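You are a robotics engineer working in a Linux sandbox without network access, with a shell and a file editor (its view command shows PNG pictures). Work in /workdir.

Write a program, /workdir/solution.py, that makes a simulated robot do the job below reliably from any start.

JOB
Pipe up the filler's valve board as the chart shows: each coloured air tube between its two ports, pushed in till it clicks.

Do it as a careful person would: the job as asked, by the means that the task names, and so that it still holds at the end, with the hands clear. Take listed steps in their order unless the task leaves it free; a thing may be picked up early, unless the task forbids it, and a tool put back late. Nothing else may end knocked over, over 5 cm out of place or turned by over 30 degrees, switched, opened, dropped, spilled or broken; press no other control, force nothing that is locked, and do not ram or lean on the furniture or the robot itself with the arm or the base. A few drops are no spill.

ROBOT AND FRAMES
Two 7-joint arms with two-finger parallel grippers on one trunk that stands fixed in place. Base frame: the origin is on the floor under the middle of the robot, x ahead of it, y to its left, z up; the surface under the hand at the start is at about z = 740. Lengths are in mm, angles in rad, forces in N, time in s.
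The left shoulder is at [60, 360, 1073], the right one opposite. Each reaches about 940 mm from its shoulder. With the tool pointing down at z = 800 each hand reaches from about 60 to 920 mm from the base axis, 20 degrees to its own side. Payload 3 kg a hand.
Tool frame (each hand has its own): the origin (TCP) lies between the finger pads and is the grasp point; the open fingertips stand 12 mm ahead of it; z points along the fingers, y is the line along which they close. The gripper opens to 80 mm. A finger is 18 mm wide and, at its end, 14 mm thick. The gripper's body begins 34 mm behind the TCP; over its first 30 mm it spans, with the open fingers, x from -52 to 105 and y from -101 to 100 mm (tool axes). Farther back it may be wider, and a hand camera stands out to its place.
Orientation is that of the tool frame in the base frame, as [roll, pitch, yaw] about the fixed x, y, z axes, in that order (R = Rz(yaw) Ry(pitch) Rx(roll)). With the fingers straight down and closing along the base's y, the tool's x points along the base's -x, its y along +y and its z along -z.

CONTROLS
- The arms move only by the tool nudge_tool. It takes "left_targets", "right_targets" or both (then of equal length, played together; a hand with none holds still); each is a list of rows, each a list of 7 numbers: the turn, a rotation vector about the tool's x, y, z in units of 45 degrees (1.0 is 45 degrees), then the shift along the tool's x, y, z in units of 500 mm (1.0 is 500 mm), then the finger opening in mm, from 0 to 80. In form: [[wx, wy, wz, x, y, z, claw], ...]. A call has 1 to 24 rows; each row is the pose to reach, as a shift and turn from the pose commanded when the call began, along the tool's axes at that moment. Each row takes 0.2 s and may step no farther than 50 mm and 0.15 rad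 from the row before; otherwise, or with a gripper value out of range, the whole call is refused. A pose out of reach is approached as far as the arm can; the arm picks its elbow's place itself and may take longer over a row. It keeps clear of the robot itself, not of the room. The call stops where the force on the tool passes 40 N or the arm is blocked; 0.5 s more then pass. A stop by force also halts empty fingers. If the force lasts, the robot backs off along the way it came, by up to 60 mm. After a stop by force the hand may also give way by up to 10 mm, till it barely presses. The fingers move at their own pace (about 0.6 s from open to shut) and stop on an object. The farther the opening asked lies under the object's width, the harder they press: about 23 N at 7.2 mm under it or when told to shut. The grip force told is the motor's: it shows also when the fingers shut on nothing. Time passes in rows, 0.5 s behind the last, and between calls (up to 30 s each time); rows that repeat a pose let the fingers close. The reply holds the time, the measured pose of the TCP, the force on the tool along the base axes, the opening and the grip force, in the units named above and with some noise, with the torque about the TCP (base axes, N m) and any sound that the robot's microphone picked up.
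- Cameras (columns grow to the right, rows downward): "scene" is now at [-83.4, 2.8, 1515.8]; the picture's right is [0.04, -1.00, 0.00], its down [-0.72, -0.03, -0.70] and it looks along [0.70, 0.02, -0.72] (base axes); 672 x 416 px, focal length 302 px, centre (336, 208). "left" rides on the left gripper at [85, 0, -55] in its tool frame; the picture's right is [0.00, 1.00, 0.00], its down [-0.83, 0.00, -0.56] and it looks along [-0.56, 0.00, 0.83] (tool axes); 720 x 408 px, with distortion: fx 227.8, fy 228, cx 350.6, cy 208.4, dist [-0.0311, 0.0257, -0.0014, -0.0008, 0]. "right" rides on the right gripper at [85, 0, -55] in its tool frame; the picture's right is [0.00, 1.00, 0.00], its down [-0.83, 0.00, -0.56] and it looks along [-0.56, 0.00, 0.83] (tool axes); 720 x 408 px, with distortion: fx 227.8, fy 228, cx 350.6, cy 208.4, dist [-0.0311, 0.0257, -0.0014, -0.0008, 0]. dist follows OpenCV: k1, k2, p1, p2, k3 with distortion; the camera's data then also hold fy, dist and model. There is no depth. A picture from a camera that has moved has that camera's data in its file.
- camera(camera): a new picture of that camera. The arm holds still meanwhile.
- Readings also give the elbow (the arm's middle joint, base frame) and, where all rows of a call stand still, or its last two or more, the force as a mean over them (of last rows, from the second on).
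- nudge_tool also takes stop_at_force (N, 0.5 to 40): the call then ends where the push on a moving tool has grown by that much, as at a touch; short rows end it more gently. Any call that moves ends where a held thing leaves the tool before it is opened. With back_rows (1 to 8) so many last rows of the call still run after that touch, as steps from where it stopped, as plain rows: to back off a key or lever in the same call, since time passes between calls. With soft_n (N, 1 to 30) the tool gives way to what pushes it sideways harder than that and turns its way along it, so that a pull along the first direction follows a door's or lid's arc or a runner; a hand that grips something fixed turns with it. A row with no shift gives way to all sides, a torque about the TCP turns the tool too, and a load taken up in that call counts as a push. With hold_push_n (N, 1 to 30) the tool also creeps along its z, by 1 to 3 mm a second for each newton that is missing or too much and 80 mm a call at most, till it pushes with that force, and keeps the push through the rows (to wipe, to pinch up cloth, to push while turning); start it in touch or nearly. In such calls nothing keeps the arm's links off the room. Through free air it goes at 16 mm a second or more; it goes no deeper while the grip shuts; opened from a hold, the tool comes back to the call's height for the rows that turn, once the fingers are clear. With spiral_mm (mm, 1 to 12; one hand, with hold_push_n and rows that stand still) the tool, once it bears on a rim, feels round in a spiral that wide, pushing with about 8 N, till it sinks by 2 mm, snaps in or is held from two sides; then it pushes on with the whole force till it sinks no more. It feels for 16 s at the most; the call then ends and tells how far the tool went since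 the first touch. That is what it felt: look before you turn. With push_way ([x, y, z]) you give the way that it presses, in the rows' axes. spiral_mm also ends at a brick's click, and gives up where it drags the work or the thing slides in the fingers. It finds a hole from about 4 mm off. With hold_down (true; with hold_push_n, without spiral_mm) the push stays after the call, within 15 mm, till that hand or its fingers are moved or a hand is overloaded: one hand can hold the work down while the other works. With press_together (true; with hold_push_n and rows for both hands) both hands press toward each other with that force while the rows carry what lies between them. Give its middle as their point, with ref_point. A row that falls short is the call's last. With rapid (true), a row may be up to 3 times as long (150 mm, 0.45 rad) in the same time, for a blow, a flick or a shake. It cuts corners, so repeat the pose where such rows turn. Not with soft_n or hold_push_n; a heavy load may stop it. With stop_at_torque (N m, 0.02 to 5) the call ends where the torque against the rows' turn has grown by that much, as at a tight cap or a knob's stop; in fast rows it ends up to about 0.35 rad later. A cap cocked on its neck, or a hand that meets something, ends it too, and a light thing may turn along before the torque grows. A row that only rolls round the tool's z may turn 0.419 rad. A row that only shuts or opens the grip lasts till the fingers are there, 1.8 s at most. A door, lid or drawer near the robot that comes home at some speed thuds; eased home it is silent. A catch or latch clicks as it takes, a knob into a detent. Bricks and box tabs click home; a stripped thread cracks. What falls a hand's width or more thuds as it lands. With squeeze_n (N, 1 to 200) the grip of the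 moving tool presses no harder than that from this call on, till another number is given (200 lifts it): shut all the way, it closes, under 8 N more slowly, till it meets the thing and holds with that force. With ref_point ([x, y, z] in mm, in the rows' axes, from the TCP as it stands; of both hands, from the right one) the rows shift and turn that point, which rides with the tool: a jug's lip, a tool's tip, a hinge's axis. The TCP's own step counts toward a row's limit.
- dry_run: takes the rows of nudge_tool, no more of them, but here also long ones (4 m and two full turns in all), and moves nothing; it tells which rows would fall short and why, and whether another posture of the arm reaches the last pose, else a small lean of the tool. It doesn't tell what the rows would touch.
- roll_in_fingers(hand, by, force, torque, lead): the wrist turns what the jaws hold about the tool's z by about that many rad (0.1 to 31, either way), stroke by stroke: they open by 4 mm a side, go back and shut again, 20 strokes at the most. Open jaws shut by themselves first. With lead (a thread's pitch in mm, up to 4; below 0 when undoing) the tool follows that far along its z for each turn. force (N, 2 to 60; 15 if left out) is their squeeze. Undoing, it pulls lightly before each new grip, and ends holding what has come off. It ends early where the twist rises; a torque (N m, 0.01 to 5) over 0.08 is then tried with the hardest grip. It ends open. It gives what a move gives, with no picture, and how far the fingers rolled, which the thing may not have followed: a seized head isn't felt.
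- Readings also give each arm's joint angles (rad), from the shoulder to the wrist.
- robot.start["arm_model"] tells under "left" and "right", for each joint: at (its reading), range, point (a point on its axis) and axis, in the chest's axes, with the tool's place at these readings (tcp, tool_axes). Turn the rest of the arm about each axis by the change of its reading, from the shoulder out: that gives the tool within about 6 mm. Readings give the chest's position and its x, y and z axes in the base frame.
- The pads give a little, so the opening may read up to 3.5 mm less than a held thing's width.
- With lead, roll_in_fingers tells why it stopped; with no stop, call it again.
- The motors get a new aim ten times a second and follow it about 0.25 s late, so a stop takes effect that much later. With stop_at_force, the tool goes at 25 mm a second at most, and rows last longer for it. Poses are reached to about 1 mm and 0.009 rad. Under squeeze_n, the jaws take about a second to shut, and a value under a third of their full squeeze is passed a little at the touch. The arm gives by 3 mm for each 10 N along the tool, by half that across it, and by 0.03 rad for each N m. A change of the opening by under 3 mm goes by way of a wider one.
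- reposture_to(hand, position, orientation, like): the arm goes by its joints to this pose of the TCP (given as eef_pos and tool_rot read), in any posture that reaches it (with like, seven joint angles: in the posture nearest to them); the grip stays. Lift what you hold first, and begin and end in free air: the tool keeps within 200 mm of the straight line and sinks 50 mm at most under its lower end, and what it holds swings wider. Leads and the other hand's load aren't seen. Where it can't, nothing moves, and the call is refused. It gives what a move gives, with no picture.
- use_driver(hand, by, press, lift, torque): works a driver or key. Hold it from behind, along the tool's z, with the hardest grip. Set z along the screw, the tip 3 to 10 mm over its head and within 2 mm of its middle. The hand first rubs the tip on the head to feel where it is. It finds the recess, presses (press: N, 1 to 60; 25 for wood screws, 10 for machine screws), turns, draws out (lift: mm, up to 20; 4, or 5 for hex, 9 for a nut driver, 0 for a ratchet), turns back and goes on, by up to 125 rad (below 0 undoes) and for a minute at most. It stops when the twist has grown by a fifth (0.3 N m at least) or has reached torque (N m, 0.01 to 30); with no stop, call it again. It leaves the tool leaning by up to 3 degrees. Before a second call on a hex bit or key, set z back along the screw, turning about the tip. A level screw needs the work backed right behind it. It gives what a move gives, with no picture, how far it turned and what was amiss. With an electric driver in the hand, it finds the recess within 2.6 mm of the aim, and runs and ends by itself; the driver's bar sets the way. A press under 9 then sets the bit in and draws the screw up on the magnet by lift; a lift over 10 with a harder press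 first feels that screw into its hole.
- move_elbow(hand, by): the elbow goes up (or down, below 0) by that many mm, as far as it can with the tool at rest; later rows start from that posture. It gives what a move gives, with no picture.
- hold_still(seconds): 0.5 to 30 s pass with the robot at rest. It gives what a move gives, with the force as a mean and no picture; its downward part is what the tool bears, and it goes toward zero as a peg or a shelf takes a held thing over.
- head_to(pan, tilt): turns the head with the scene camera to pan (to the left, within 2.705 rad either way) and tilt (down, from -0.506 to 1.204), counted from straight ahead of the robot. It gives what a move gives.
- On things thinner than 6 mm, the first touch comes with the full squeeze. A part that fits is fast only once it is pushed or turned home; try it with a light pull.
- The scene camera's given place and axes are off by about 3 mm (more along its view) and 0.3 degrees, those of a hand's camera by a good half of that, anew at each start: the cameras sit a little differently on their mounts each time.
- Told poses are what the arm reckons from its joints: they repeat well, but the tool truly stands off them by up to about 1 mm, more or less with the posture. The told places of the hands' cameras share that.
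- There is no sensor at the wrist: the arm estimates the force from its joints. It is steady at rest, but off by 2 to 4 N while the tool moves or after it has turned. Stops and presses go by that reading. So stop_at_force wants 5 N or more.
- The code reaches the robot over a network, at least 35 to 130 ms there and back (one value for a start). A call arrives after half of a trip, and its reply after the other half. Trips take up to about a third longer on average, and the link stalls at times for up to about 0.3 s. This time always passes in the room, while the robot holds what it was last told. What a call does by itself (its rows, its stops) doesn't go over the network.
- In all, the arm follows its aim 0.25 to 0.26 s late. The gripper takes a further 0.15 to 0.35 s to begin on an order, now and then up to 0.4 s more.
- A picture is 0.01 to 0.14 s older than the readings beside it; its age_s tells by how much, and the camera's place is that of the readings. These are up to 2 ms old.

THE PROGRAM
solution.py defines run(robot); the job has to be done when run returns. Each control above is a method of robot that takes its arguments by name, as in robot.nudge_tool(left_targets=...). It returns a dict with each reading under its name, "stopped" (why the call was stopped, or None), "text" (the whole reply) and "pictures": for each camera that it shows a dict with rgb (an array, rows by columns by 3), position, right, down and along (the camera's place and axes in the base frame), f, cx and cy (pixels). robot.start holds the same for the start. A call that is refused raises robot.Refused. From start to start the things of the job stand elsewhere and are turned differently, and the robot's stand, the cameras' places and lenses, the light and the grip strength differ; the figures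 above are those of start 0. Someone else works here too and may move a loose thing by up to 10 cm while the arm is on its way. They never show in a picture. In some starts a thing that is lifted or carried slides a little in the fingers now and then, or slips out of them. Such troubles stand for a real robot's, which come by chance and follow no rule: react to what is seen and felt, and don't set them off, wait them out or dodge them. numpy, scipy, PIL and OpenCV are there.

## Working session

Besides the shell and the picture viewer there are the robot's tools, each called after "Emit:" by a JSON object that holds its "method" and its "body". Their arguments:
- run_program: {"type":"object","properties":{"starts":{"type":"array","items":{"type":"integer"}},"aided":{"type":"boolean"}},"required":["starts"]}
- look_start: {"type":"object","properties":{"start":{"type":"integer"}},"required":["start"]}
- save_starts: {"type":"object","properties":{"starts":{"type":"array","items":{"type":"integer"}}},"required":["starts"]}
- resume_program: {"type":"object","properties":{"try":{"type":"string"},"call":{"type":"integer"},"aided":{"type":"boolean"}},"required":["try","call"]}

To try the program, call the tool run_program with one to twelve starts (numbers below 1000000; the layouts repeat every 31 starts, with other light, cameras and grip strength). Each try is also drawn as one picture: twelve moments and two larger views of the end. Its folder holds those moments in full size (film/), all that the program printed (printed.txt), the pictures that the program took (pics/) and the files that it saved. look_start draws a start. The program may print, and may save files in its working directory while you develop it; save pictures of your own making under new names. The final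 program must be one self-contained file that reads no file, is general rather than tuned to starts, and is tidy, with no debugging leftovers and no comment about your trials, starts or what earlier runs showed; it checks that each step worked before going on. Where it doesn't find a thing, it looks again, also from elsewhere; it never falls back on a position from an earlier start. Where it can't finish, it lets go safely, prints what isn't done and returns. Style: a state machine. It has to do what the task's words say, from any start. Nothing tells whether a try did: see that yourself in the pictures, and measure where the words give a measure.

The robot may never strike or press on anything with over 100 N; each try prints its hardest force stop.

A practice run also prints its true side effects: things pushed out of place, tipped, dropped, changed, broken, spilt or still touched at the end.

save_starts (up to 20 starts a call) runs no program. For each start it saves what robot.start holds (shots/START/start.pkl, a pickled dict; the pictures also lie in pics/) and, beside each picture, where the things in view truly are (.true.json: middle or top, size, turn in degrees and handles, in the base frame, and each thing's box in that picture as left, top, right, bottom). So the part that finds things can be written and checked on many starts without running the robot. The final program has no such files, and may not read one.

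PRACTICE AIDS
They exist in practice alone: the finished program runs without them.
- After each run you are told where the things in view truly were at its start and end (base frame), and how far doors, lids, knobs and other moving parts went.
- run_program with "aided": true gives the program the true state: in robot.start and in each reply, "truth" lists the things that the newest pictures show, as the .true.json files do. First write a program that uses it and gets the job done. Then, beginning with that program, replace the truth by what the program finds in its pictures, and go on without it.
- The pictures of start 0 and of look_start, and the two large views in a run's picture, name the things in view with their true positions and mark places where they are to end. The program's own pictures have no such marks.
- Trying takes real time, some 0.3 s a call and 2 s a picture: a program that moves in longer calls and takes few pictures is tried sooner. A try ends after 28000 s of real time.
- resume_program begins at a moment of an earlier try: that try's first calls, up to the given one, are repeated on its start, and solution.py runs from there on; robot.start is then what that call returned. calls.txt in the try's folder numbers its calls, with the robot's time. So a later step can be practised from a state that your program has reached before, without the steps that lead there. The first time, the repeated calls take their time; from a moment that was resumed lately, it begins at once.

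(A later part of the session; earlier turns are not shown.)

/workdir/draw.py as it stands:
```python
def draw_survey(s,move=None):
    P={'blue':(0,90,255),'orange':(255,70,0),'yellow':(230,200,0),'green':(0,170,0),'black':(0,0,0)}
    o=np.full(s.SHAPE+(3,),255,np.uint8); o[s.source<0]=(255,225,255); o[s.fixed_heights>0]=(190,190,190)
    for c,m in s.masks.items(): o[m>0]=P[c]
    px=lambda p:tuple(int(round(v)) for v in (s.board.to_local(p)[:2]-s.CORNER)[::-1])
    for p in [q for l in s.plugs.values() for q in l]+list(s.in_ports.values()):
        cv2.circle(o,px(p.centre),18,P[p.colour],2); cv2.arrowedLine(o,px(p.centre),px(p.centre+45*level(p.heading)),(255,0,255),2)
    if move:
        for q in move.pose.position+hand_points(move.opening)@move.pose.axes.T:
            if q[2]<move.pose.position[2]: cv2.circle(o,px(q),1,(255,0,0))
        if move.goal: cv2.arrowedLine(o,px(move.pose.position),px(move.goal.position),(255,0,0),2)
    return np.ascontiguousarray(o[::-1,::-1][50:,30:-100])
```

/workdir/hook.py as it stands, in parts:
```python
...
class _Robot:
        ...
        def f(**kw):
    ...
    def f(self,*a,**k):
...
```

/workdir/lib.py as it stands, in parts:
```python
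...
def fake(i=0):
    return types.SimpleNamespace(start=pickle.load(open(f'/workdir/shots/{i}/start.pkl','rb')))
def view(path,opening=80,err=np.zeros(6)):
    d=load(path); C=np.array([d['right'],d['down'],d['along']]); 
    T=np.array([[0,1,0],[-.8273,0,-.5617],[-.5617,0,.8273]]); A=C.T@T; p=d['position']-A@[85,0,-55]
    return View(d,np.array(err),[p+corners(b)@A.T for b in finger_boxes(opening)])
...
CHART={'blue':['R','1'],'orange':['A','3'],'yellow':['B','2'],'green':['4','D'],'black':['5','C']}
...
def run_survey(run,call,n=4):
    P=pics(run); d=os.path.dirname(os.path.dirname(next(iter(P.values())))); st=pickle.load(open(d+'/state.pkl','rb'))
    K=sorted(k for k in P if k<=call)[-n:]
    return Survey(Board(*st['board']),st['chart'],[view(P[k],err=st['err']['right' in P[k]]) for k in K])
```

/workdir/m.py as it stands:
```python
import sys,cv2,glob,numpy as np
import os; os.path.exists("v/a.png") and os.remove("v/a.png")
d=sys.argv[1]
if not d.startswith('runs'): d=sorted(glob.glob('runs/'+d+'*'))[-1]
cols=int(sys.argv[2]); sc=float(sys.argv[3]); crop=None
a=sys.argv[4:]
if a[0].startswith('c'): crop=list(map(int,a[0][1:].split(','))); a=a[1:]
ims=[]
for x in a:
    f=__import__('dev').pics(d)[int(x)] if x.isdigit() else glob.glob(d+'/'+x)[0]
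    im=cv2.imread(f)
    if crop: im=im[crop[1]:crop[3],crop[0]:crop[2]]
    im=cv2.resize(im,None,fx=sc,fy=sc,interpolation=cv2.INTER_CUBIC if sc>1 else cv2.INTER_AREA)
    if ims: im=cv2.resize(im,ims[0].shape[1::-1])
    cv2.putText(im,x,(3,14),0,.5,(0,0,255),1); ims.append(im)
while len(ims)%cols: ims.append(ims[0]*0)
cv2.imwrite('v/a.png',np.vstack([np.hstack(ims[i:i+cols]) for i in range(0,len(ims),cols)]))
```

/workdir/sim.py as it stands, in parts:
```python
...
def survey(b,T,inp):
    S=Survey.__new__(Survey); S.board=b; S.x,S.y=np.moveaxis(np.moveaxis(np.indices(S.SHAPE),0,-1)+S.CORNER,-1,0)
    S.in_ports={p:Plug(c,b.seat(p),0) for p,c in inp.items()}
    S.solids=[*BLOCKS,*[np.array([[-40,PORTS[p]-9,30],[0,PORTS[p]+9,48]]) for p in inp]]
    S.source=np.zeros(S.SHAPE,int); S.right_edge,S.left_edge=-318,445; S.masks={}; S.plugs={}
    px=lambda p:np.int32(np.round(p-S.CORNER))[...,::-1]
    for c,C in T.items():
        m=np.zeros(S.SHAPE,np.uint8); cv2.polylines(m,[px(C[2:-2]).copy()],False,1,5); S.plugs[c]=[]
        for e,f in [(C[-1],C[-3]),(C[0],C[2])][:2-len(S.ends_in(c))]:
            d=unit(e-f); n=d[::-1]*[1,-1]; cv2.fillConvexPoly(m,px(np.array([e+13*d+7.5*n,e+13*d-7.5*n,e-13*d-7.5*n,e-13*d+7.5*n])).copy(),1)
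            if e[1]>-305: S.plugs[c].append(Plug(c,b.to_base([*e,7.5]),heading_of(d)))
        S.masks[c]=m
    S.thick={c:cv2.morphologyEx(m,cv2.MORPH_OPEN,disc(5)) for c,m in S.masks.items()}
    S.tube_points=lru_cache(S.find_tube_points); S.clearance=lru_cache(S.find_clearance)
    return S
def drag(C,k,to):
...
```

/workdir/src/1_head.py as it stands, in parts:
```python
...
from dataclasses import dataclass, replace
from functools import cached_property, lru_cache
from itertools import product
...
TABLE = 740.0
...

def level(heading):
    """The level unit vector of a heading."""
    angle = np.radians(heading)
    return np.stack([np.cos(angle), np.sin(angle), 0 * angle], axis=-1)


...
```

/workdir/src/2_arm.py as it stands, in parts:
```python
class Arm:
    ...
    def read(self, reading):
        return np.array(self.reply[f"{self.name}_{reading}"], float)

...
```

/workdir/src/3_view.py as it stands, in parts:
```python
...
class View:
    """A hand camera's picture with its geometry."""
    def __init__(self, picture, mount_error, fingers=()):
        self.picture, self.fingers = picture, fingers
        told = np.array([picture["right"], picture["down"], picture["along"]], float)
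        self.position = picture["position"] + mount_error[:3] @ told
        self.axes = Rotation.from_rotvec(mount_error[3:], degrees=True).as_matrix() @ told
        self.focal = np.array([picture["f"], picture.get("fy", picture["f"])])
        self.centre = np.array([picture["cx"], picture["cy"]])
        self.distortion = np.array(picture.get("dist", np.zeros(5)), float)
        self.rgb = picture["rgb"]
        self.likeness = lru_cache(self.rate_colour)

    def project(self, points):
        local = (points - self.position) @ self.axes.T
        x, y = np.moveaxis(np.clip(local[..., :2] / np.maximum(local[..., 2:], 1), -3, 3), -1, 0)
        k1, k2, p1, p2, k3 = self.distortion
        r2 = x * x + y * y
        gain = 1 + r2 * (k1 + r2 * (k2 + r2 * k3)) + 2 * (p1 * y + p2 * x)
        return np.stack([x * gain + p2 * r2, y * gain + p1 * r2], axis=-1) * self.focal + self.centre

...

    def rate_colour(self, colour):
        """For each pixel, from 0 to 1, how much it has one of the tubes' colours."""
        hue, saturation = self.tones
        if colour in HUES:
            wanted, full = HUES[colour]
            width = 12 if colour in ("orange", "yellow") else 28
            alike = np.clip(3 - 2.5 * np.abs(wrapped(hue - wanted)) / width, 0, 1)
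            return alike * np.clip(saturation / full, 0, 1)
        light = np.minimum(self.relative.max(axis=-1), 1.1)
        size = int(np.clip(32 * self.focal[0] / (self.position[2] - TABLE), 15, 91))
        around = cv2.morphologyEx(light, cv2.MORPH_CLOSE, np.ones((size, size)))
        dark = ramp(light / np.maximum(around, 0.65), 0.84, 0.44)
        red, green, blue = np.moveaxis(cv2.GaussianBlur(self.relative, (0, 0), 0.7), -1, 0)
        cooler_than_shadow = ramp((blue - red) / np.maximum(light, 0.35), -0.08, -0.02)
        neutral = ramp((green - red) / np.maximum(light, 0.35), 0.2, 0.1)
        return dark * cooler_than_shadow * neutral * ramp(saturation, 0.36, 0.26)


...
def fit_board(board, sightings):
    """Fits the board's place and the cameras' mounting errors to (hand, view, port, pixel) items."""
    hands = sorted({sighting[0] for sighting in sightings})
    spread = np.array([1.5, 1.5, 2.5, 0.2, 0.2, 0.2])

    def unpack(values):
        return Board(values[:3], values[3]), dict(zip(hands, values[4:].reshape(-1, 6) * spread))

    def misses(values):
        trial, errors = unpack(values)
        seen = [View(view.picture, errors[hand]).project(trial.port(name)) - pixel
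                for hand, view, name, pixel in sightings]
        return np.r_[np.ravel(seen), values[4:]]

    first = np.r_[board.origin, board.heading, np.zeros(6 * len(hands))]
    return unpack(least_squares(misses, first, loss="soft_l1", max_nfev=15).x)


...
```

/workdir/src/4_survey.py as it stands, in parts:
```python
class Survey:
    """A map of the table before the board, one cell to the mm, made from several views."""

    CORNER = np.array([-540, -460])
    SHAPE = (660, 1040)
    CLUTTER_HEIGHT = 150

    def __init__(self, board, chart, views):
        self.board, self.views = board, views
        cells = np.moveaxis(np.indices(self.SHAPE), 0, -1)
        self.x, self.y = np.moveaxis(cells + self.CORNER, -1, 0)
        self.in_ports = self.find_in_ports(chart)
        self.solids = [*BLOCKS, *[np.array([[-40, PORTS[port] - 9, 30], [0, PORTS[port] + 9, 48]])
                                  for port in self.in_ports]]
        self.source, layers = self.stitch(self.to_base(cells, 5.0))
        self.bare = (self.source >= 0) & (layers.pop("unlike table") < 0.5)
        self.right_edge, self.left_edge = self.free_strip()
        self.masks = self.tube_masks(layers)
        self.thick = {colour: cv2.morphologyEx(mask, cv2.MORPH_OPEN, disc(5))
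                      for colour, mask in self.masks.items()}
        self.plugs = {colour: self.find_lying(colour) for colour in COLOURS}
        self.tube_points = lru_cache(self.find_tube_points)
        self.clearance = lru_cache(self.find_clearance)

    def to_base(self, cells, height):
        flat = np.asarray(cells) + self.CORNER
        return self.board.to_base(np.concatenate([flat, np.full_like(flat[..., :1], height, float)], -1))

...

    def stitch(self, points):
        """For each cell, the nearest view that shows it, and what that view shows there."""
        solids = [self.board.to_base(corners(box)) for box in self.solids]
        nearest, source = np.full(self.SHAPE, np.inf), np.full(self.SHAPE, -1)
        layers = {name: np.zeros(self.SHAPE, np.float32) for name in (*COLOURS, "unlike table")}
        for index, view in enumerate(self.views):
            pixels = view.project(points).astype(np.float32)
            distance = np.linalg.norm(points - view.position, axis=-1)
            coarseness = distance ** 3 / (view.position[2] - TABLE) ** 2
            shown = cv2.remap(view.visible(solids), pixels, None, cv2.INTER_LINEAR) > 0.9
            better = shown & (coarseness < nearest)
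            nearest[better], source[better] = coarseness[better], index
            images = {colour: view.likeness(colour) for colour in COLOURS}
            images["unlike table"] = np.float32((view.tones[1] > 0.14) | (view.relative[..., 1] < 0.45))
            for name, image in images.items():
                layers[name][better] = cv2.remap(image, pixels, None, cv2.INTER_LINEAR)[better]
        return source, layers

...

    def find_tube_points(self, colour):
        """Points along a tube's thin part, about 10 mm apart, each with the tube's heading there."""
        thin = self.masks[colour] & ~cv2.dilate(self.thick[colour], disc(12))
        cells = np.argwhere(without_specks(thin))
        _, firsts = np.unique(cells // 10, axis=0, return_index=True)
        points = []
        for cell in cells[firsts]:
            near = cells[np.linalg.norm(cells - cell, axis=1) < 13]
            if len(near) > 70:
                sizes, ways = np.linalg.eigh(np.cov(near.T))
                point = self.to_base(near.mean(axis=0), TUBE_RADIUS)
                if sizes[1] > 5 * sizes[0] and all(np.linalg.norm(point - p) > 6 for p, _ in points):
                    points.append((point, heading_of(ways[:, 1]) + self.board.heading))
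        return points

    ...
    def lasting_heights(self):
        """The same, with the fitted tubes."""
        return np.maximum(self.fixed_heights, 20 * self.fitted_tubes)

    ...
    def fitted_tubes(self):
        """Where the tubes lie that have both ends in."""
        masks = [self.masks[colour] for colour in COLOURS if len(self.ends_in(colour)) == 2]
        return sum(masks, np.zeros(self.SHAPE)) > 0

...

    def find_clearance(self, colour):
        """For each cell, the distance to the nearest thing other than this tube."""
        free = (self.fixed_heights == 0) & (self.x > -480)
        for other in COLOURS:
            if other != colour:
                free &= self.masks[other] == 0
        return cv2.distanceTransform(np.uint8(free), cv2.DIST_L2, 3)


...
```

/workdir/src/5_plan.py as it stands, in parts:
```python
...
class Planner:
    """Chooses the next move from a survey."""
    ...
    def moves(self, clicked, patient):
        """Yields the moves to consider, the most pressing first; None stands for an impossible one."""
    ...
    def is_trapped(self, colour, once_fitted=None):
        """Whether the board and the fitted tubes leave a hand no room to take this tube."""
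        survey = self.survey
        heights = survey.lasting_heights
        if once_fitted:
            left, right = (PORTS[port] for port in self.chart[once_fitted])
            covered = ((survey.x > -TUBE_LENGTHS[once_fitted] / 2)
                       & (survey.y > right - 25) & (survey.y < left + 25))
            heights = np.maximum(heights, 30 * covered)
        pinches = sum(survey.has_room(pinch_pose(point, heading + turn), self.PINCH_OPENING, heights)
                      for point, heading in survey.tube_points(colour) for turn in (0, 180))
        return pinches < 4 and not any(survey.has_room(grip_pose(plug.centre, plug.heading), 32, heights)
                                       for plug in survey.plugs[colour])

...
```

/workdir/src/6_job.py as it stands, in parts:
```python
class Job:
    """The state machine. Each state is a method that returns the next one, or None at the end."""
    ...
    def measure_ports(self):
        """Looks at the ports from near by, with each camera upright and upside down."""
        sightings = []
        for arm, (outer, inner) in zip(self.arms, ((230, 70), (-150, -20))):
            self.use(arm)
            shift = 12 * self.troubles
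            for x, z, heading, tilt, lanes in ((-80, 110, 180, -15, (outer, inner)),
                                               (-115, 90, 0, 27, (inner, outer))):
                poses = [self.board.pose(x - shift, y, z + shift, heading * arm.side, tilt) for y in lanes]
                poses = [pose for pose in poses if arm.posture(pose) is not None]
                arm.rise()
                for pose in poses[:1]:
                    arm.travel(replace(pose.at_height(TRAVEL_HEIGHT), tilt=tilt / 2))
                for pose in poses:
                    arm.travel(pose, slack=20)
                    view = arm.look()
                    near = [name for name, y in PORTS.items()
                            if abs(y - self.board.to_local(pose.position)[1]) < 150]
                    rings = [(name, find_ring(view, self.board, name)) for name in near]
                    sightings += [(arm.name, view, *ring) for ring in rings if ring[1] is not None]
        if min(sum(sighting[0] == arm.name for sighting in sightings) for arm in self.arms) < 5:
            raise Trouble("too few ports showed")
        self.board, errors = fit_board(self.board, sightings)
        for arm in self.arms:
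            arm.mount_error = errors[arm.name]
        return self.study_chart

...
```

Emit:
{"method": "run_program", "body": {"starts": [0,25,30,9,3,29,7,24,4,15,5,21], "aided": true}}

```text
start 0: the simulator could not run this start; take another

start 25: the simulator could not run this start; take another

start 30: the simulator could not run this start; take another

start 9: the program ran to its end; ended at 973 s after 471 calls; force stops 0; side effects: none; picture: runs/009_start9/film.png
truly, at the start (base frame, mm): blue air tube middle [494.0, 3.0, 743.0]; blue plug middle [526.0, 232.0, 747.0], turned 172.0 degrees; blue plug middle [464.0, -225.0, 747.0], turned -7.0 degrees; orange air tube middle [559.0, 53.0, 743.0]; orange plug middle [562.0, 284.0, 747.0], turned 0.0 degrees; orange plug middle [554.0, -177.0, 747.0], turned 178.0 degrees; yellow air tube middle [688.0, 120.0, 744.0]; yellow plug middle [645.0, 305.0, 747.0], turned 33.0 degrees; yellow plug middle [741.0, -63.0, 748.0], turned -58.0 degrees; green air tube middle [732.0, -139.0, 744.0]; green plug middle [734.0, 61.0, 747.0], turned -1.0 degrees; green plug middle [749.0, -339.0, 747.0], turned -171.0 degrees; black air tube middle [681.0, -44.0, 745.0]; black plug middle [697.0, 126.0, 748.0], turned 175.0 degrees; black plug middle [677.0, -215.0, 748.0], turned -1.0 degrees; cylinder middle [613.0, -390.0, 781.0], turned 90.0 degrees
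truly, at the end (base frame, mm): blue air tube middle [637.0, 153.0, 760.0]; blue plug middle [743.0, 31.0, 778.0], turned -136.0 degrees; blue plug middle [744.0, 275.0, 778.0], turned 84.0 degrees; orange air tube middle [637.0, 78.0, 759.0]; orange plug middle [744.0, 200.0, 778.0], turned -107.0 degrees; orange plug middle [744.0, -44.0, 779.0], turned -85.0 degrees; yellow air tube middle [647.0, 64.0, 761.0]; yellow plug middle [744.0, 130.0, 778.0], turned -121.0 degrees; yellow plug middle [743.0, -7.0, 779.0], turned -75.0 degrees; green air tube middle [645.0, -166.0, 760.0]; green plug middle [743.0, -253.0, 778.0], turned 98.0 degrees; green plug middle [743.0, -83.0, 779.0], turned -40.0 degrees; black air tube middle [654.0, -157.0, 763.0]; black plug middle [743.0, -197.0, 779.0], turned 98.0 degrees; black plug middle [744.0, -120.0, 778.0], turned 81.0 degrees; check valve middle [547.0, -450.0, 763.0], turned 90.0 degrees
All ten plugs clicked home.

start 3: the program did not end by itself; ended at 218 s after 122 calls; force stops 0; side effects: none; picture: runs/009_start3/film.png
truly, at the start (base frame, mm): blue air tube middle [592.0, 37.0, 743.0]; blue plug middle [642.0, 261.0, 747.0], turned -14.0 degrees; blue plug middle [573.0, -192.0, 747.0], turned -177.0 degrees; orange air tube middle [536.0, -53.0, 743.0]; orange plug middle [565.0, 176.0, 747.0], turned -6.0 degrees; orange plug middle [508.0, -282.0, 747.0], turned 176.0 degrees; yellow air tube middle [638.0, 144.0, 744.0]; yellow plug middle [668.0, 332.0, 747.0], turned -9.0 degrees; yellow plug middle [606.0, -44.0, 747.0], turned 170.0 degrees; green air tube middle [735.0, -122.0, 744.0]; green plug middle [721.0, 78.0, 747.0], turned -177.0 degrees; green plug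 middle [753.0, -322.0, 747.0], turned 6.0 degrees; black air tube middle [710.0, 76.0, 744.0]; black plug middle [702.0, 246.0, 747.0], turned -178.0 degrees; black plug middle [719.0, -95.0, 747.0], turned 4.0 degrees; cylinder middle [613.0, -390.0, 781.0], turned 90.0 degrees
truly, at the end (base frame, mm): blue air tube middle [440.0, -35.0, 744.0]; blue plug middle [471.0, 178.0, 748.0], turned 153.0 degrees; blue plug middle [536.0, -226.0, 748.0], turned 40.0 degrees; orange air tube middle [534.0, -53.0, 743.0]; orange plug middle [566.0, 175.0, 748.0], turned -4.0 degrees; orange plug middle [509.0, -282.0, 748.0], turned 174.0 degrees; yellow air tube middle [426.0, 101.0, 745.0]; yellow plug middle [392.0, 275.0, 748.0], turned -12.0 degrees; yellow plug middle [555.0, -24.0, 748.0], turned -117.0 degrees; green air tube middle [735.0, -122.0, 744.0]; green plug middle [721.0, 78.0, 747.0], turned -177.0 degrees; green plug middle [753.0, -322.0, 748.0], turned 6.0 degrees; black air tube middle [660.0, 81.0, 744.0]; black plug middle [613.0, 244.0, 748.0], turned 34.0 degrees; black plug middle [717.0, -80.0, 748.0], turned -178.0 degrees; check valve middle [547.0, -450.0, 763.0], turned 90.0 degrees

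start 29: the simulator could not run this start; take another

start 7: the program did not end by itself; ended at 146 s after 95 calls; force stops 0; side effects: none; picture: runs/009_start7/film.png
truly, at the start (base frame, mm): blue air tube middle [482.0, -17.0, 743.0]; blue plug middle [486.0, 214.0, 747.0], turned 179.0 degrees; blue plug middle [481.0, -248.0, 747.0], turned 0.0 degrees; orange air tube middle [636.0, -90.0, 743.0]; orange plug middle [575.0, 132.0, 747.0], turned 18.0 degrees; orange plug middle [675.0, -317.0, 747.0], turned -171.0 degrees; yellow air tube middle [625.0, 128.0, 745.0]; yellow plug middle [649.0, 316.0, 747.0], turned 175.0 degrees; yellow plug middle [563.0, -50.0, 748.0], turned -44.0 degrees; green air tube middle [672.0, 53.0, 744.0]; green plug middle [715.0, 249.0, 747.0], turned 168.0 degrees; green plug middle [628.0, -143.0, 748.0], turned -25.0 degrees; black air tube middle [682.0, -13.0, 745.0]; black plug middle [645.0, 152.0, 748.0], turned 16.0 degrees; black plug middle [689.0, -183.0, 747.0], turned -180.0 degrees; check valve middle [547.0, -390.0, 763.0], turned 90.0 degrees
truly, at the end (base frame, mm): blue air tube middle [455.0, -13.0, 743.0]; blue plug middle [485.0, 215.0, 748.0], turned -8.0 degrees; blue plug middle [468.0, -241.0, 748.0], turned -170.0 degrees; orange air tube middle [626.0, -89.0, 743.0]; orange plug middle [550.0, 127.0, 748.0], turned 33.0 degrees; orange plug middle [676.0, -314.0, 748.0], turned -170.0 degrees; yellow air tube middle [611.0, 129.0, 746.0]; yellow plug middle [655.0, 315.0, 748.0], turned 166.0 degrees; yellow plug middle [571.0, -57.0, 748.0], turned -15.0 degrees; green air tube middle [460.0, 35.0, 748.0]; green plug middle [643.0, 114.0, 748.0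], turned 110.0 degrees; green plug middle [300.0, -82.0, 748.0], turned -49.0 degrees; black air tube middle [397.0, -47.0, 749.0]; black plug middle [459.0, 90.0, 752.0], turned 129.0 degrees; black plug middle [456.0, -188.0, 754.0], turned 51.0 degrees; check valve middle [547.0, -390.0, 763.0], turned 90.0 degrees

start 24: the program did not end by itself; ended at 190 s after 116 calls; force stops 0; side effects: none; picture: runs/009_start24/film.png
truly, at the start (base frame, mm): blue air tube middle [473.0, -26.0, 743.0]; blue plug middle [495.0, 204.0, 747.0], turned 174.0 degrees; blue plug middle [452.0, -256.0, 747.0], turned -5.0 degrees; orange air tube middle [569.0, -86.0, 743.0]; orange plug middle [565.0, 145.0, 747.0], turned 2.0 degrees; orange plug middle [572.0, -317.0, 747.0], turned -180.0 degrees; yellow air tube middle [677.0, 111.0, 744.0]; yellow plug middle [664.0, 300.0, 747.0], turned -169.0 degrees; yellow plug middle [655.0, -77.0, 747.0], turned -13.0 degrees; green air tube middle [634.0, 34.0, 744.0]; green plug middle [624.0, 234.0, 747.0], turned -177.0 degrees; green plug middle [646.0, -167.0, 747.0], turned 5.0 degrees; black air tube middle [732.0, -54.0, 744.0]; black plug middle [723.0, 117.0, 747.0], turned -176.0 degrees; black plug middle [737.0, -225.0, 747.0], turned 2.0 degrees; check valve middle [547.0, -390.0, 763.0], turned 90.0 degrees
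truly, at the end (base frame, mm): blue air tube middle [473.0, -26.0, 743.0]; blue plug middle [495.0, 204.0, 747.0], turned 174.0 degrees; blue plug middle [452.0, -256.0, 747.0], turned -5.0 degrees; orange air tube middle [570.0, -86.0, 743.0]; orange plug middle [566.0, 145.0, 747.0], turned 5.0 degrees; orange plug middle [573.0, -317.0, 748.0], turned 177.0 degrees; yellow air tube middle [479.0, 297.0, 744.0]; yellow plug middle [637.0, 385.0, 748.0], turned -76.0 degrees; yellow plug middle [390.0, 141.0, 747.0], turned 170.0 degrees; green air tube middle [471.0, -63.0, 746.0]; green plug middle [380.0, 111.0, 747.0], turned -162.0 degrees; green plug middle [614.0, -199.0, 748.0], turned 53.0 degrees; black air tube middle [732.0, -54.0, 744.0]; black plug middle [723.0, 117.0, 747.0], turned -176.0 degrees; black plug middle [737.0, -225.0, 747.0], turned 2.0 degrees; check valve middle [547.0, -390.0, 763.0], turned 90.0 degrees

start 4: the program ran to its end; ended at 1067 s after 508 calls; force stops 0; side effects: none; picture: runs/009_start4/film.png
truly, at the start (base frame, mm): blue air tube middle [497.0, 93.0, 743.0]; blue plug middle [491.0, 324.0, 747.0], turned -179.0 degrees; blue plug middle [505.0, -137.0, 747.0], turned 2.0 degrees; orange air tube middle [581.0, 69.0, 743.0]; orange plug middle [605.0, 299.0, 747.0], turned -6.0 degrees; orange plug middle [554.0, -160.0, 747.0], turned 173.0 degrees; yellow air tube middle [587.0, -64.0, 744.0]; yellow plug middle [600.0, 126.0, 747.0], turned -4.0 degrees; yellow plug middle [572.0, -254.0, 747.0], turned 175.0 degrees; green air tube middle [719.0, -51.0, 744.0]; green plug middle [730.0, 149.0, 747.0], turned -176.0 degrees; green plug middle [697.0, -250.0, 747.0], turned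 -3.0 degrees; black air tube middle [692.0, 42.0, 745.0]; black plug middle [660.0, 209.0, 747.0], turned -172.0 degrees; black plug middle [749.0, -119.0, 748.0], turned 22.0 degrees; cylinder middle [613.0, -390.0, 781.0], turned 90.0 degrees
truly, at the end (base frame, mm): blue air tube middle [638.0, 153.0, 757.0]; blue plug middle [743.0, 31.0, 778.0], turned -70.0 degrees; blue plug middle [744.0, 275.0, 778.0], turned 86.0 degrees; orange air tube middle [637.0, 78.0, 760.0]; orange plug middle [743.0, 200.0, 779.0], turned -114.0 degrees; orange plug middle [743.0, -44.0, 778.0], turned -83.0 degrees; yellow air tube middle [648.0, 60.0, 763.0]; yellow plug middle [744.0, 130.0, 778.0], turned -91.0 degrees; yellow plug middle [744.0, -7.0, 778.0], turned -88.0 degrees; green air tube middle [644.0, -166.0, 761.0]; green plug middle [743.0, -83.0, 778.0], turned -92.0 degrees; green plug middle [743.0, -253.0, 779.0], turned -86.0 degrees; black air tube middle [654.0, -158.0, 766.0]; black plug middle [743.0, -121.0, 778.0], turned 90.0 degrees; black plug middle [743.0, -197.0, 779.0], turned 89.0 degrees; check valve middle [547.0, -450.0, 763.0], turned 90.0 degrees
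All ten plugs clicked home.

start 15: the program did not end by itself; ended at 150 s after 91 calls; force stops 0; side effects: none; picture: runs/009_start15/film.png
truly, at the start (base frame, mm): blue air tube middle [625.0, 11.0, 743.0]; blue plug middle [662.0, 239.0, 747.0], turned 170.0 degrees; blue plug middle [590.0, -217.0, 747.0], turned -8.0 degrees; orange air tube middle [565.0, -149.0, 743.0]; orange plug middle [596.0, 80.0, 747.0], turned -7.0 degrees; orange plug middle [531.0, -377.0, 747.0], turned 171.0 degrees; yellow air tube middle [740.0, -17.0, 744.0]; yellow plug middle [729.0, 174.0, 747.0], turned 4.0 degrees; yellow plug middle [749.0, -207.0, 747.0], turned -178.0 degrees; green air tube middle [680.0, -204.0, 744.0]; green plug middle [695.0, -3.0, 747.0], turned 175.0 degrees; green plug middle [666.0, -404.0, 747.0], turned -4.0 degrees; black air tube middle [775.0, -109.0, 744.0]; black plug middle [769.0, 61.0, 747.0], turned -178.0 degrees; black plug middle [784.0, -280.0, 747.0], turned 3.0 degrees; check valve middle [597.0, -490.0, 763.0], turned 90.0 degrees
truly, at the end (base frame, mm): blue air tube middle [515.0, -118.0, 745.0]; blue plug middle [463.0, 102.0, 748.0], turned 174.0 degrees; blue plug middle [620.0, -322.0, 748.0], turned 31.0 degrees; orange air tube middle [565.0, -149.0, 743.0]; orange plug middle [597.0, 80.0, 747.0], turned -4.0 degrees; orange plug middle [532.0, -377.0, 748.0], turned 167.0 degrees; yellow air tube middle [710.0, -13.0, 744.0]; yellow plug middle [655.0, 170.0, 748.0], turned 173.0 degrees; yellow plug middle [751.0, -199.0, 748.0], turned 66.0 degrees; green air tube middle [680.0, -204.0, 744.0]; green plug middle [696.0, -3.0, 748.0], turned 175.0 degrees; green plug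 middle [666.0, -404.0, 747.0], turned -4.0 degrees; black air tube middle [775.0, -109.0, 744.0]; black plug middle [769.0, 61.0, 747.0], turned -178.0 degrees; black plug middle [784.0, -280.0, 747.0], turned 3.0 degrees; piston middle [731.0, -490.0, 802.0], turned -90.0 degrees

start 5: the program did not end by itself; ended at 238 s after 141 calls; force stops 0; side effects: none; picture: runs/009_start5/film.png
truly, at the start (base frame, mm): blue air tube middle [483.0, -32.0, 743.0]; blue plug middle [457.0, 197.0, 747.0], turned -174.0 degrees; blue plug middle [510.0, -262.0, 747.0], turned 7.0 degrees; orange air tube middle [687.0, 100.0, 744.0]; orange plug middle [636.0, 325.0, 747.0], turned 13.0 degrees; orange plug middle [735.0, -125.0, 748.0], turned -157.0 degrees; yellow air tube middle [723.0, -42.0, 744.0]; yellow plug middle [730.0, 149.0, 747.0], turned 2.0 degrees; yellow plug middle [716.0, -233.0, 747.0], turned 174.0 degrees; green air tube middle [650.0, -100.0, 744.0]; green plug middle [639.0, 101.0, 747.0], turned -177.0 degrees; green plug middle [664.0, -300.0, 747.0], turned 4.0 degrees; black air tube middle [686.0, 57.0, 745.0]; black plug middle [716.0, 225.0, 747.0], turned 171.0 degrees; black plug middle [670.0, -113.0, 747.0], turned -3.0 degrees; check valve middle [547.0, -390.0, 763.0], turned 90.0 degrees
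truly, at the end (base frame, mm): blue air tube middle [482.0, -33.0, 743.0]; blue plug middle [456.0, 197.0, 748.0], turned 105.0 degrees; blue plug middle [509.0, -262.0, 748.0], turned 61.0 degrees; orange air tube middle [516.0, 32.0, 748.0]; orange plug middle [343.0, 183.0, 748.0], turned -134.0 degrees; orange plug middle [680.0, -128.0, 748.0], turned 37.0 degrees; yellow air tube middle [550.0, -49.0, 746.0]; yellow plug middle [726.0, 22.0, 748.0], turned -62.0 degrees; yellow plug middle [378.0, -128.0, 748.0], turned 122.0 degrees; green air tube middle [375.0, -106.0, 744.0]; green plug middle [494.0, 33.0, 748.0], turned 110.0 degrees; green plug middle [367.0, -293.0, 748.0], turned 17.0 degrees; black air tube middle [580.0, 62.0, 747.0]; black plug middle [617.0, 228.0, 748.0], turned -17.0 degrees; black plug middle [555.0, -106.0, 748.0], turned 177.0 degrees; check valve middle [547.0, -390.0, 763.0], turned 90.0 degrees

start 21: the program did not end by itself; ended at 121 s after 76 calls; force stops 0; side effects: wj yellow tube is still touched; picture: runs/009_start21/film.png
truly, at the start (base frame, mm): blue air tube middle [521.0, 101.0, 745.0]; blue plug middle [517.0, 331.0, 747.0], turned -179.0 degrees; blue plug middle [552.0, -126.0, 747.0], turned 15.0 degrees; orange air tube middle [523.0, -94.0, 743.0]; orange plug middle [560.0, 134.0, 747.0], turned -8.0 degrees; orange plug middle [482.0, -321.0, 747.0], turned 170.0 degrees; yellow air tube middle [692.0, 173.0, 744.0]; yellow plug middle [665.0, 362.0, 747.0], turned 36.0 degrees; yellow plug middle [720.0, -15.0, 748.0], turned -84.0 degrees; green air tube middle [704.0, -87.0, 744.0]; green plug middle [718.0, 113.0, 747.0], turned -3.0 degrees; green plug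 middle [691.0, -287.0, 747.0], turned 177.0 degrees; black air tube middle [683.0, 65.0, 746.0]; black plug middle [639.0, 230.0, 747.0], turned -169.0 degrees; black plug middle [735.0, -98.0, 748.0], turned 2.0 degrees; check valve middle [547.0, -390.0, 763.0], turned 90.0 degrees
truly, at the end (base frame, mm): blue air tube middle [521.0, 101.0, 745.0]; blue plug middle [517.0, 331.0, 747.0], turned -179.0 degrees; blue plug middle [552.0, -126.0, 747.0], turned 15.0 degrees; orange air tube middle [523.0, -94.0, 743.0]; orange plug middle [561.0, 134.0, 748.0], turned 168.0 degrees; orange plug middle [483.0, -321.0, 748.0], turned 4.0 degrees; yellow air tube middle [519.0, 94.0, 749.0]; yellow plug middle [408.0, 233.0, 748.0], turned -167.0 degrees; yellow plug middle [687.0, 13.0, 748.0], turned 70.0 degrees; green air tube middle [654.0, -84.0, 744.0]; green plug middle [675.0, 116.0, 748.0], turned -7.0 degrees; green plug middle [618.0, -280.0, 748.0], turned -2.0 degrees; black air tube middle [650.0, 72.0, 745.0]; black plug middle [641.0, 241.0, 748.0], turned 179.0 degrees; black plug middle [703.0, -87.0, 748.0], turned 29.0 degrees; check valve middle [547.0, -450.0, 763.0], turned 90.0 degrees
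```

```bash
cd /workdir; cat > rep.py <<'E'
import sys,glob,re
for d in sorted(glob.glob('runs/'+sys.argv[1]+'*')):
    out=[];odd=[]
    for l in open(d+'/log.txt'):
        m=re.search(r'^\[(\d+).*-> (\w+) ?(\w+)? ?(\w+)? ?(\w+)?',l)
        if m: out.append(m[5]+m[3][0] if m[2]=='pick_up' else m[2][:2]+'-'+(m[4] or '')[:3]+'@'+m[1])
        elif re.search('EXC|REFUSED|stopped',l): odd.append('      '+l.strip()[:210])
    print(d[5:],' '.join(out),l.strip()); odd and print('\n'.join(odd))
E
python3 rep.py 009
```

```text
009_start0 sh-ora@43 ra-gre@70 sh-gre@92 sh-yel@121 ra-bla@148 5r Cr 1l Rl [288 610]    snap
009_start15 sh-blu@45 ra-yel@71 [71 116] in  clicked 0 lying 22222 -> rake left yellow None [750. 115. 756.] h0 t25 0 [684. 115. 756.] h0 t18 cpu 0.4
009_start21 ra-gre@43 sh-yel@63 [63 98] in  clicked 0 lying 22222 -> shift left yellow None [674. 314. 754.] h101 t0 18 [419. 185. 754.] h101 t0 cpu 0.2
009_start24 sh-gre@43 ra-yel@69 sh-yel@90 [90 148] in  clicked 0 lying 22222 -> shift right yellow None [651. -27. 754.] h-81 t0 18 [401. 198. 754.] h-81 t0 cpu 0.3
009_start25 ra-bla@43 sh-gre@63 sh-bla@89 Bl 2r Al 3r 1l sh-blu@284 Rl [310 620] in 1A3B2 clicked 5 lying 10022 -> pick_up left blue R [323. 194. 756.] h156 t20 32  cpu 0.0
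009_start29 sh-ora@43 ra-gre@69 5r Cr [142 267]    snap
009_start3 sh-blu@43 sh-yel@69 ra-bla@95 sh-bla@116 [116 208] in  clicked 0 lying 22221 -> shift left black None [625. 193. 754.] h106 t0 18 [495.  87. 754.] h106 t0 cpu 0.4
009_start30 ra-gre@44 sh-yel@65 ra-bla@91 5r Cr sh-gre@181 [181 385] in 5C clicked 2 lying 22220 -> shift right green None [ 599. -295.  754.] h-106 t0 18 [ 419. -194.  754.] h-106 t0 cpu 0.2
009_start4 ra-gre@43 sh-ora@63 sh-yel@89 ra-bla@115 sh-gre@135 5r Cr 1l Rl Bl 2r Al 3r 4r Dr fi-0@506 [508 1067]    finish done 10
      [313 705]    reposture_to stopped:  ['heard: thud, thud'] []
009_start5 sh-gre@43 ra-yel@69 sh-ora@89 sh-yel@116 [116 201] in  clicked 0 lying 22222 -> shift right yellow None [ 618. -185.  754.] h-112 t0 18 [421. -94. 754.] h-112 t0 cpu 0.3
009_start7 sh-gre@43 sh-bla@69 [69 104] in  clicked 0 lying 21222 -> shift right black None [655. -57. 754.] h-70 t0 18 [380. -86. 754.] h-70 t0 cpu 0.2
009_start9 ra-bla@43 sh-bla@63 ra-gre@89 sh-gre@109 Bl 2r Al 3r 1l Rl 5r Cr 4r Dr fi-0@469 [471 972]    finish done 10
```

```bash
cd /workdir; for s in 0 3 7 21 25; do echo "== $s"; ls runs/009_start$s | head -8 | tr '\n' ' '; tail -n 3 runs/009_start$s/printed.txt; done; dmesg 2>/dev/null | grep -i -E "kill|oom" | tail -12 | cut -c1-200
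```

```text
== 0
log.txt pics printed.txt s0043.png s0070.png s0092.png s0121.png s0148.png == 3
calls.txt film film.png log.txt pics printed.txt s0043.png s0069.png == 7
calls.txt film film.png log.txt pics printed.txt s0043.png s0069.png == 21
calls.txt film film.png log.txt pics printed.txt s0043.png s0063.png == 25
log.txt pics printed.txt s0043.png s0063.png s0089.png s0115.png s0149.png 
```

```bash
cd /workdir; ls runs/009_start3 runs/009_start0; tail -n 2 runs/009_start{3,7,21,24,15,5}/calls.txt; ps aux --sort=-rss | head -5 | cut -c1-150; cat > t6.py <<'E'
from lib import *
import resource,time
rss=lambda:resource.getrusage(0).ru_maxrss//1024
print(rss())
for c in (43,69,89,123,155,189,221,256,287,321,353):
    t=time.process_time(); w=time.time(); S=run_survey('008_start11',c); P=Planner(Job(fake(11)).arms,CHART,S,[]); next(filter(None,P.moves(set(S.in_ports),False))); print(rss(),round(time.process_time()-t,1),round(time.time()-w,1),end=' | ')
E
python3 t6.py
```

```text
runs/009_start0:
log.txt
pics
printed.txt
s0043.png
s0070.png
s0092.png
s0121.png
s0148.png
s0170.png
s0204.png
s0235.png
s0271.png
solution.py
state.pkl

runs/009_start3:
calls.txt
film
film.png
log.txt
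pics
printed.txt
s0043.png
s0069.png
s0095.png
s0116.png
solution.py
state.pkl
==> runs/009_start3/calls.txt <==
121 216.2 s nudge_tool
122 218.2 s nudge_tool

==> runs/009_start7/calls.txt <==
94 145.5 s reposture_to
95 145.6 s camera

==> runs/009_start21/calls.txt <==
75 117.6 s nudge_tool
76 121.0 s nudge_tool

==> runs/009_start24/calls.txt <==
115 189.8 s reposture_to
116 189.8 s camera

==> runs/009_start15/calls.txt <==
90 150.1 s reposture_to
91 150.2 s camera

==> runs/009_start5/calls.txt <==
140 238.1 s reposture_to
141 238.2 s camera
USER       PID %CPU %MEM    VSZ   RSS TTY      STAT START   TIME COMMAND
root         1  0.5  0.3  65332 13416 ?        S<Ll Dec22   0:58 /process_api --firecracker-init --addr 0.0.0.0:2024 --max-ws-buffer-size 32768 --bloc
agent    19647  0.0  0.1   7112  4192 ?        R    00:19   0:00 ps aux --sort=-rss
agent      442  0.0  0.0   6268  3744 ?        Ss   Dec22   0:00 bash /dev/fd/3
94
306 1.2 1.1 | 402 1.2 1.1 | 494 1.1 1.1 | 587 0.9 0.9 | 678 1.0 1.0 | 772 0.8 0.7 | 867 0.9 0.9 | 959 0.8 0.7 | 1051 0.8 0.8 | 1143 0.7 0.7 | 1234 0.8 0.8 | 
```

```bash
cd /workdir; python3 - <<'E'
s=open('src/1_head.py').read()
s=s.replace("from functools import cached_property, lru_cache","from functools import cached_property, lru_cache, wraps")
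s=s.replace('''def level(heading):''','''def remembered(method):
    """Makes a method of one argument keep its results in the instance."""
    @wraps(method)
    def recall(self, key):
        results = vars(self).setdefault(f"known_{method.__name__}", {})
        if key not in results:
            results[key] = method(self, key)
        return results[key]
    return recall


def level(heading):''')
open('src/1_head.py','w').write(s)
s=open('src/3_view.py').read()
s=s.replace("        self.likeness = lru_cache(self.rate_colour)\n","").replace("    def rate_colour(self","    @remembered\n    def likeness(self")
open('src/3_view.py','w').write(s)
s=open('src/4_survey.py').read()
s=s.replace('''        self.tube_points = lru_cache(self.find_tube_points)
        self.clearance = lru_cache(self.find_clearance)
''','').replace("    def find_tube_points(","    @remembered\n    def tube_points(").replace("    def find_clearance(","    @remembered\n    def clearance(")
s=s.replace('''        cells = np.moveaxis(np.indices(self.SHAPE), 0, -1)
        self.x, self.y = np.moveaxis(cells + self.CORNER, -1, 0)
''','').replace('''    CLUTTER_HEIGHT = 150
''','''    CLUTTER_HEIGHT = 150
    x, y = np.broadcast_arrays(np.arange(SHAPE[0], dtype=np.float32)[:, None] + int(CORNER[0]),
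                               np.arange(SHAPE[1], dtype=np.float32) + int(CORNER[1]))
''')
s=s.replace("self.stitch(self.to_base(cells, 5.0))","self.stitch()").replace("def stitch(self, points):","def stitch(self):")
s=s.replace('''        nearest, source = np.full(self.SHAPE, np.inf), np.full(self.SHAPE, -1)
''','''        points = self.to_base(np.moveaxis(np.indices(np.floor_divide(self.SHAPE, 4)), 0, -1) * 4 + 1.5, 5.0)
        nearest, source = np.full(self.SHAPE, np.inf, np.float32), np.full(self.SHAPE, -1, np.int8)
''')
s=s.replace('''            pixels = view.project(points).astype(np.float32)
''','''            pixels = cv2.resize(np.float32(view.project(points)), self.SHAPE[::-1])
''').replace("coarseness = distance ** 3 / (view.position[2] - TABLE) ** 2","coarseness = cv2.resize(np.float32(distance ** 3 / (view.position[2] - TABLE) ** 2), self.SHAPE[::-1])")
s=s.replace("np.maximum(self.fixed_heights, 20 * self.fitted_tubes)","np.maximum(self.fixed_heights, 20 * np.uint8(self.fitted_tubes))").replace("sum(masks, np.zeros(self.SHAPE)) > 0","sum(masks, np.zeros(self.SHAPE, np.uint8)) > 0")
open('src/4_survey.py','w').write(s)
s=open('src/5_plan.py').read().replace("30 * covered","30 * np.uint8(covered)")
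open('src/5_plan.py','w').write(s)
s=open('src/6_job.py').read().replace("(arm.name, view, *ring)","(arm.name, view.picture, *ring)")
open('src/6_job.py','w').write(s)
s=open('src/3_view.py').read().replace("(hand, view, port, pixel) items","(hand, picture, port, pixel) items").replace("View(view.picture, errors[hand])","View(picture, errors[hand])").replace("for hand, view, name, pixel in","for hand, picture, name, pixel in")
open('src/3_view.py','w').write(s)
s=open('sim.py').read().replace("; S.x,S.y=np.moveaxis(np.moveaxis(np.indices(S.SHAPE),0,-1)+S.CORNER,-1,0)","").replace("    S.tube_points=lru_cache(S.find_tube_points); S.clearance=lru_cache(S.find_clearance)\n","")
open('sim.py','w').write(s)
E
python3 t6.py; echo; cat > sv.py <<'E'
import sys,glob,os
d=sorted(glob.glob('runs/'+sys.argv[1]))[-1]; lo,hi=map(int,sys.argv[2:4]) if len(sys.argv)>2 else (0,9999)
F=[os.path.basename(f) for f in sorted(glob.glob(d+'/s0*.png')) if lo<=int(f[-8:-4])<=hi]
os.system(f'python3 m.py {d} 4 0.36 '+' '.join(F))
E
python3 sv.py 009_start4; sed -n '/^\[29/,/^\[34/p' runs/009_start4/log.txt
```

```text
95
206 1.0 1.0 | 282 1.0 1.0 | 283 0.9 0.8 | 286 0.6 0.6 | 286 0.8 0.8 | 286 0.6 0.5 | 286 0.7 0.7 | 286 0.6 0.5 | 286 0.7 0.6 | 286 0.5 0.5 | 286 0.6 0.6 | 
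```

View /workdir/v/a.png

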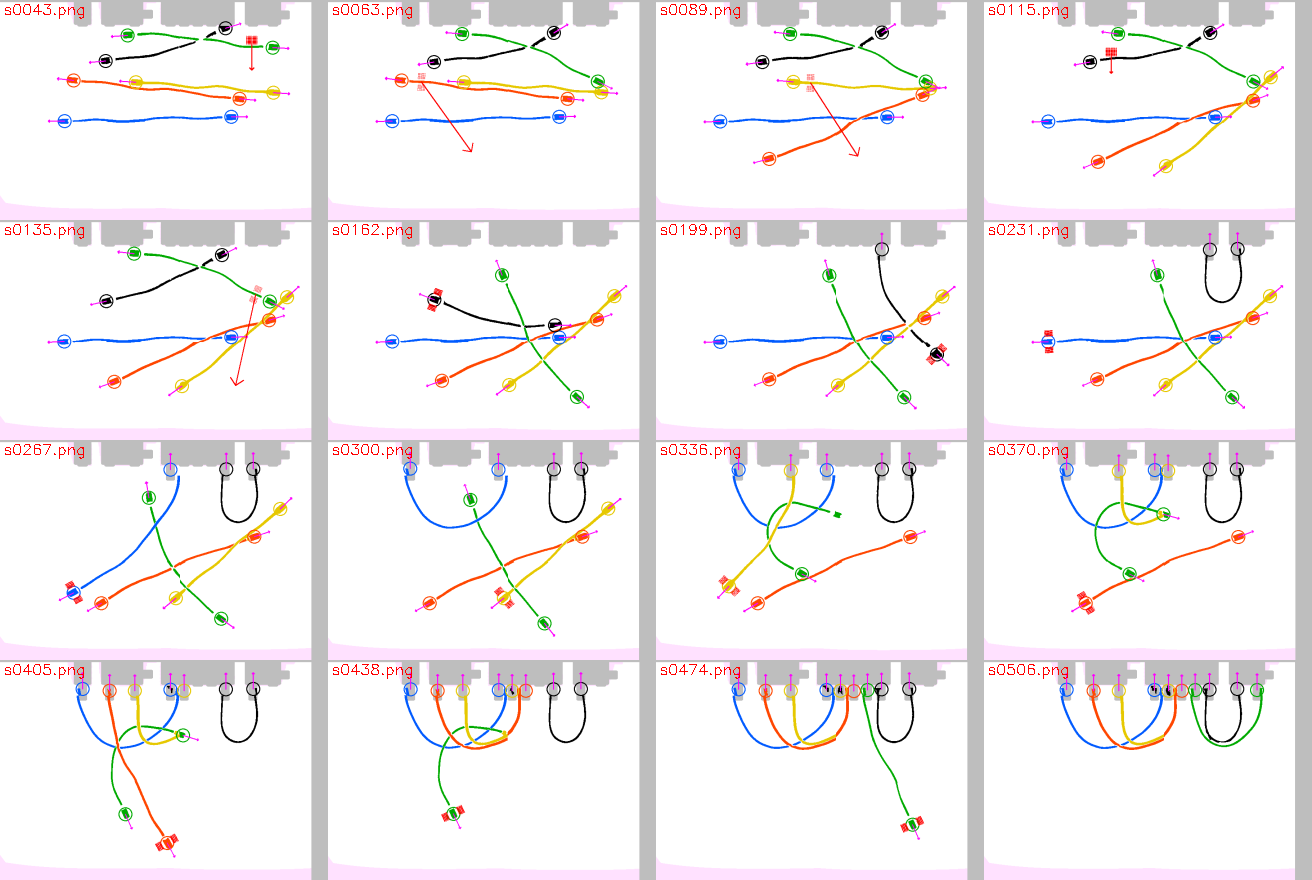

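```bash
cd /workdir; cat > land.py <<'E'
import sys,glob,re,numpy as np
E=[]
for d in sorted(glob.glob('runs/'+sys.argv[1]+'*')):
    spot=None
    for l in open(d+'/log.txt'):
        if 'spot' in l: spot=np.array(re.findall(r'-?\d+\.',l)[:2],float)
        elif '->' in l and spot is not None:
            if 'pick_up' in l: E.append(np.array(re.findall(r'-?\d+\.',l)[:2],float)-spot)
            else: print(d,l[:60])
            spot=None
print(np.int32(E).tolist())
E
python3 land.py 009; python3 m.py runs 4 0.36 009_start7/s0043.png 009_start7/s0069.png 009_start24/s0090.png 009_start5/s0116.png 009_start0/s0{092,121,148,170,235}.png 009_start30/s0{044,065,091,181}.png 009_start25/s0{043,063,089,115,284}.png 009_start3/s0116.png 009_start9/s0089.png
```

```text
runs/009_start25 [284 570] in 1A3B2 clicked 5 lying 10022 -> shift left blue 
[[-16, -53], [40, 72], [14, 46], [64, -110], [-23, -46], [-23, -28], [6, -46], [7, 23], [-4, 22], [-39, 21], [-15, -28], [-36, 59], [26, -73], [73, 118], [-10, -31], [-20, -15]]
```

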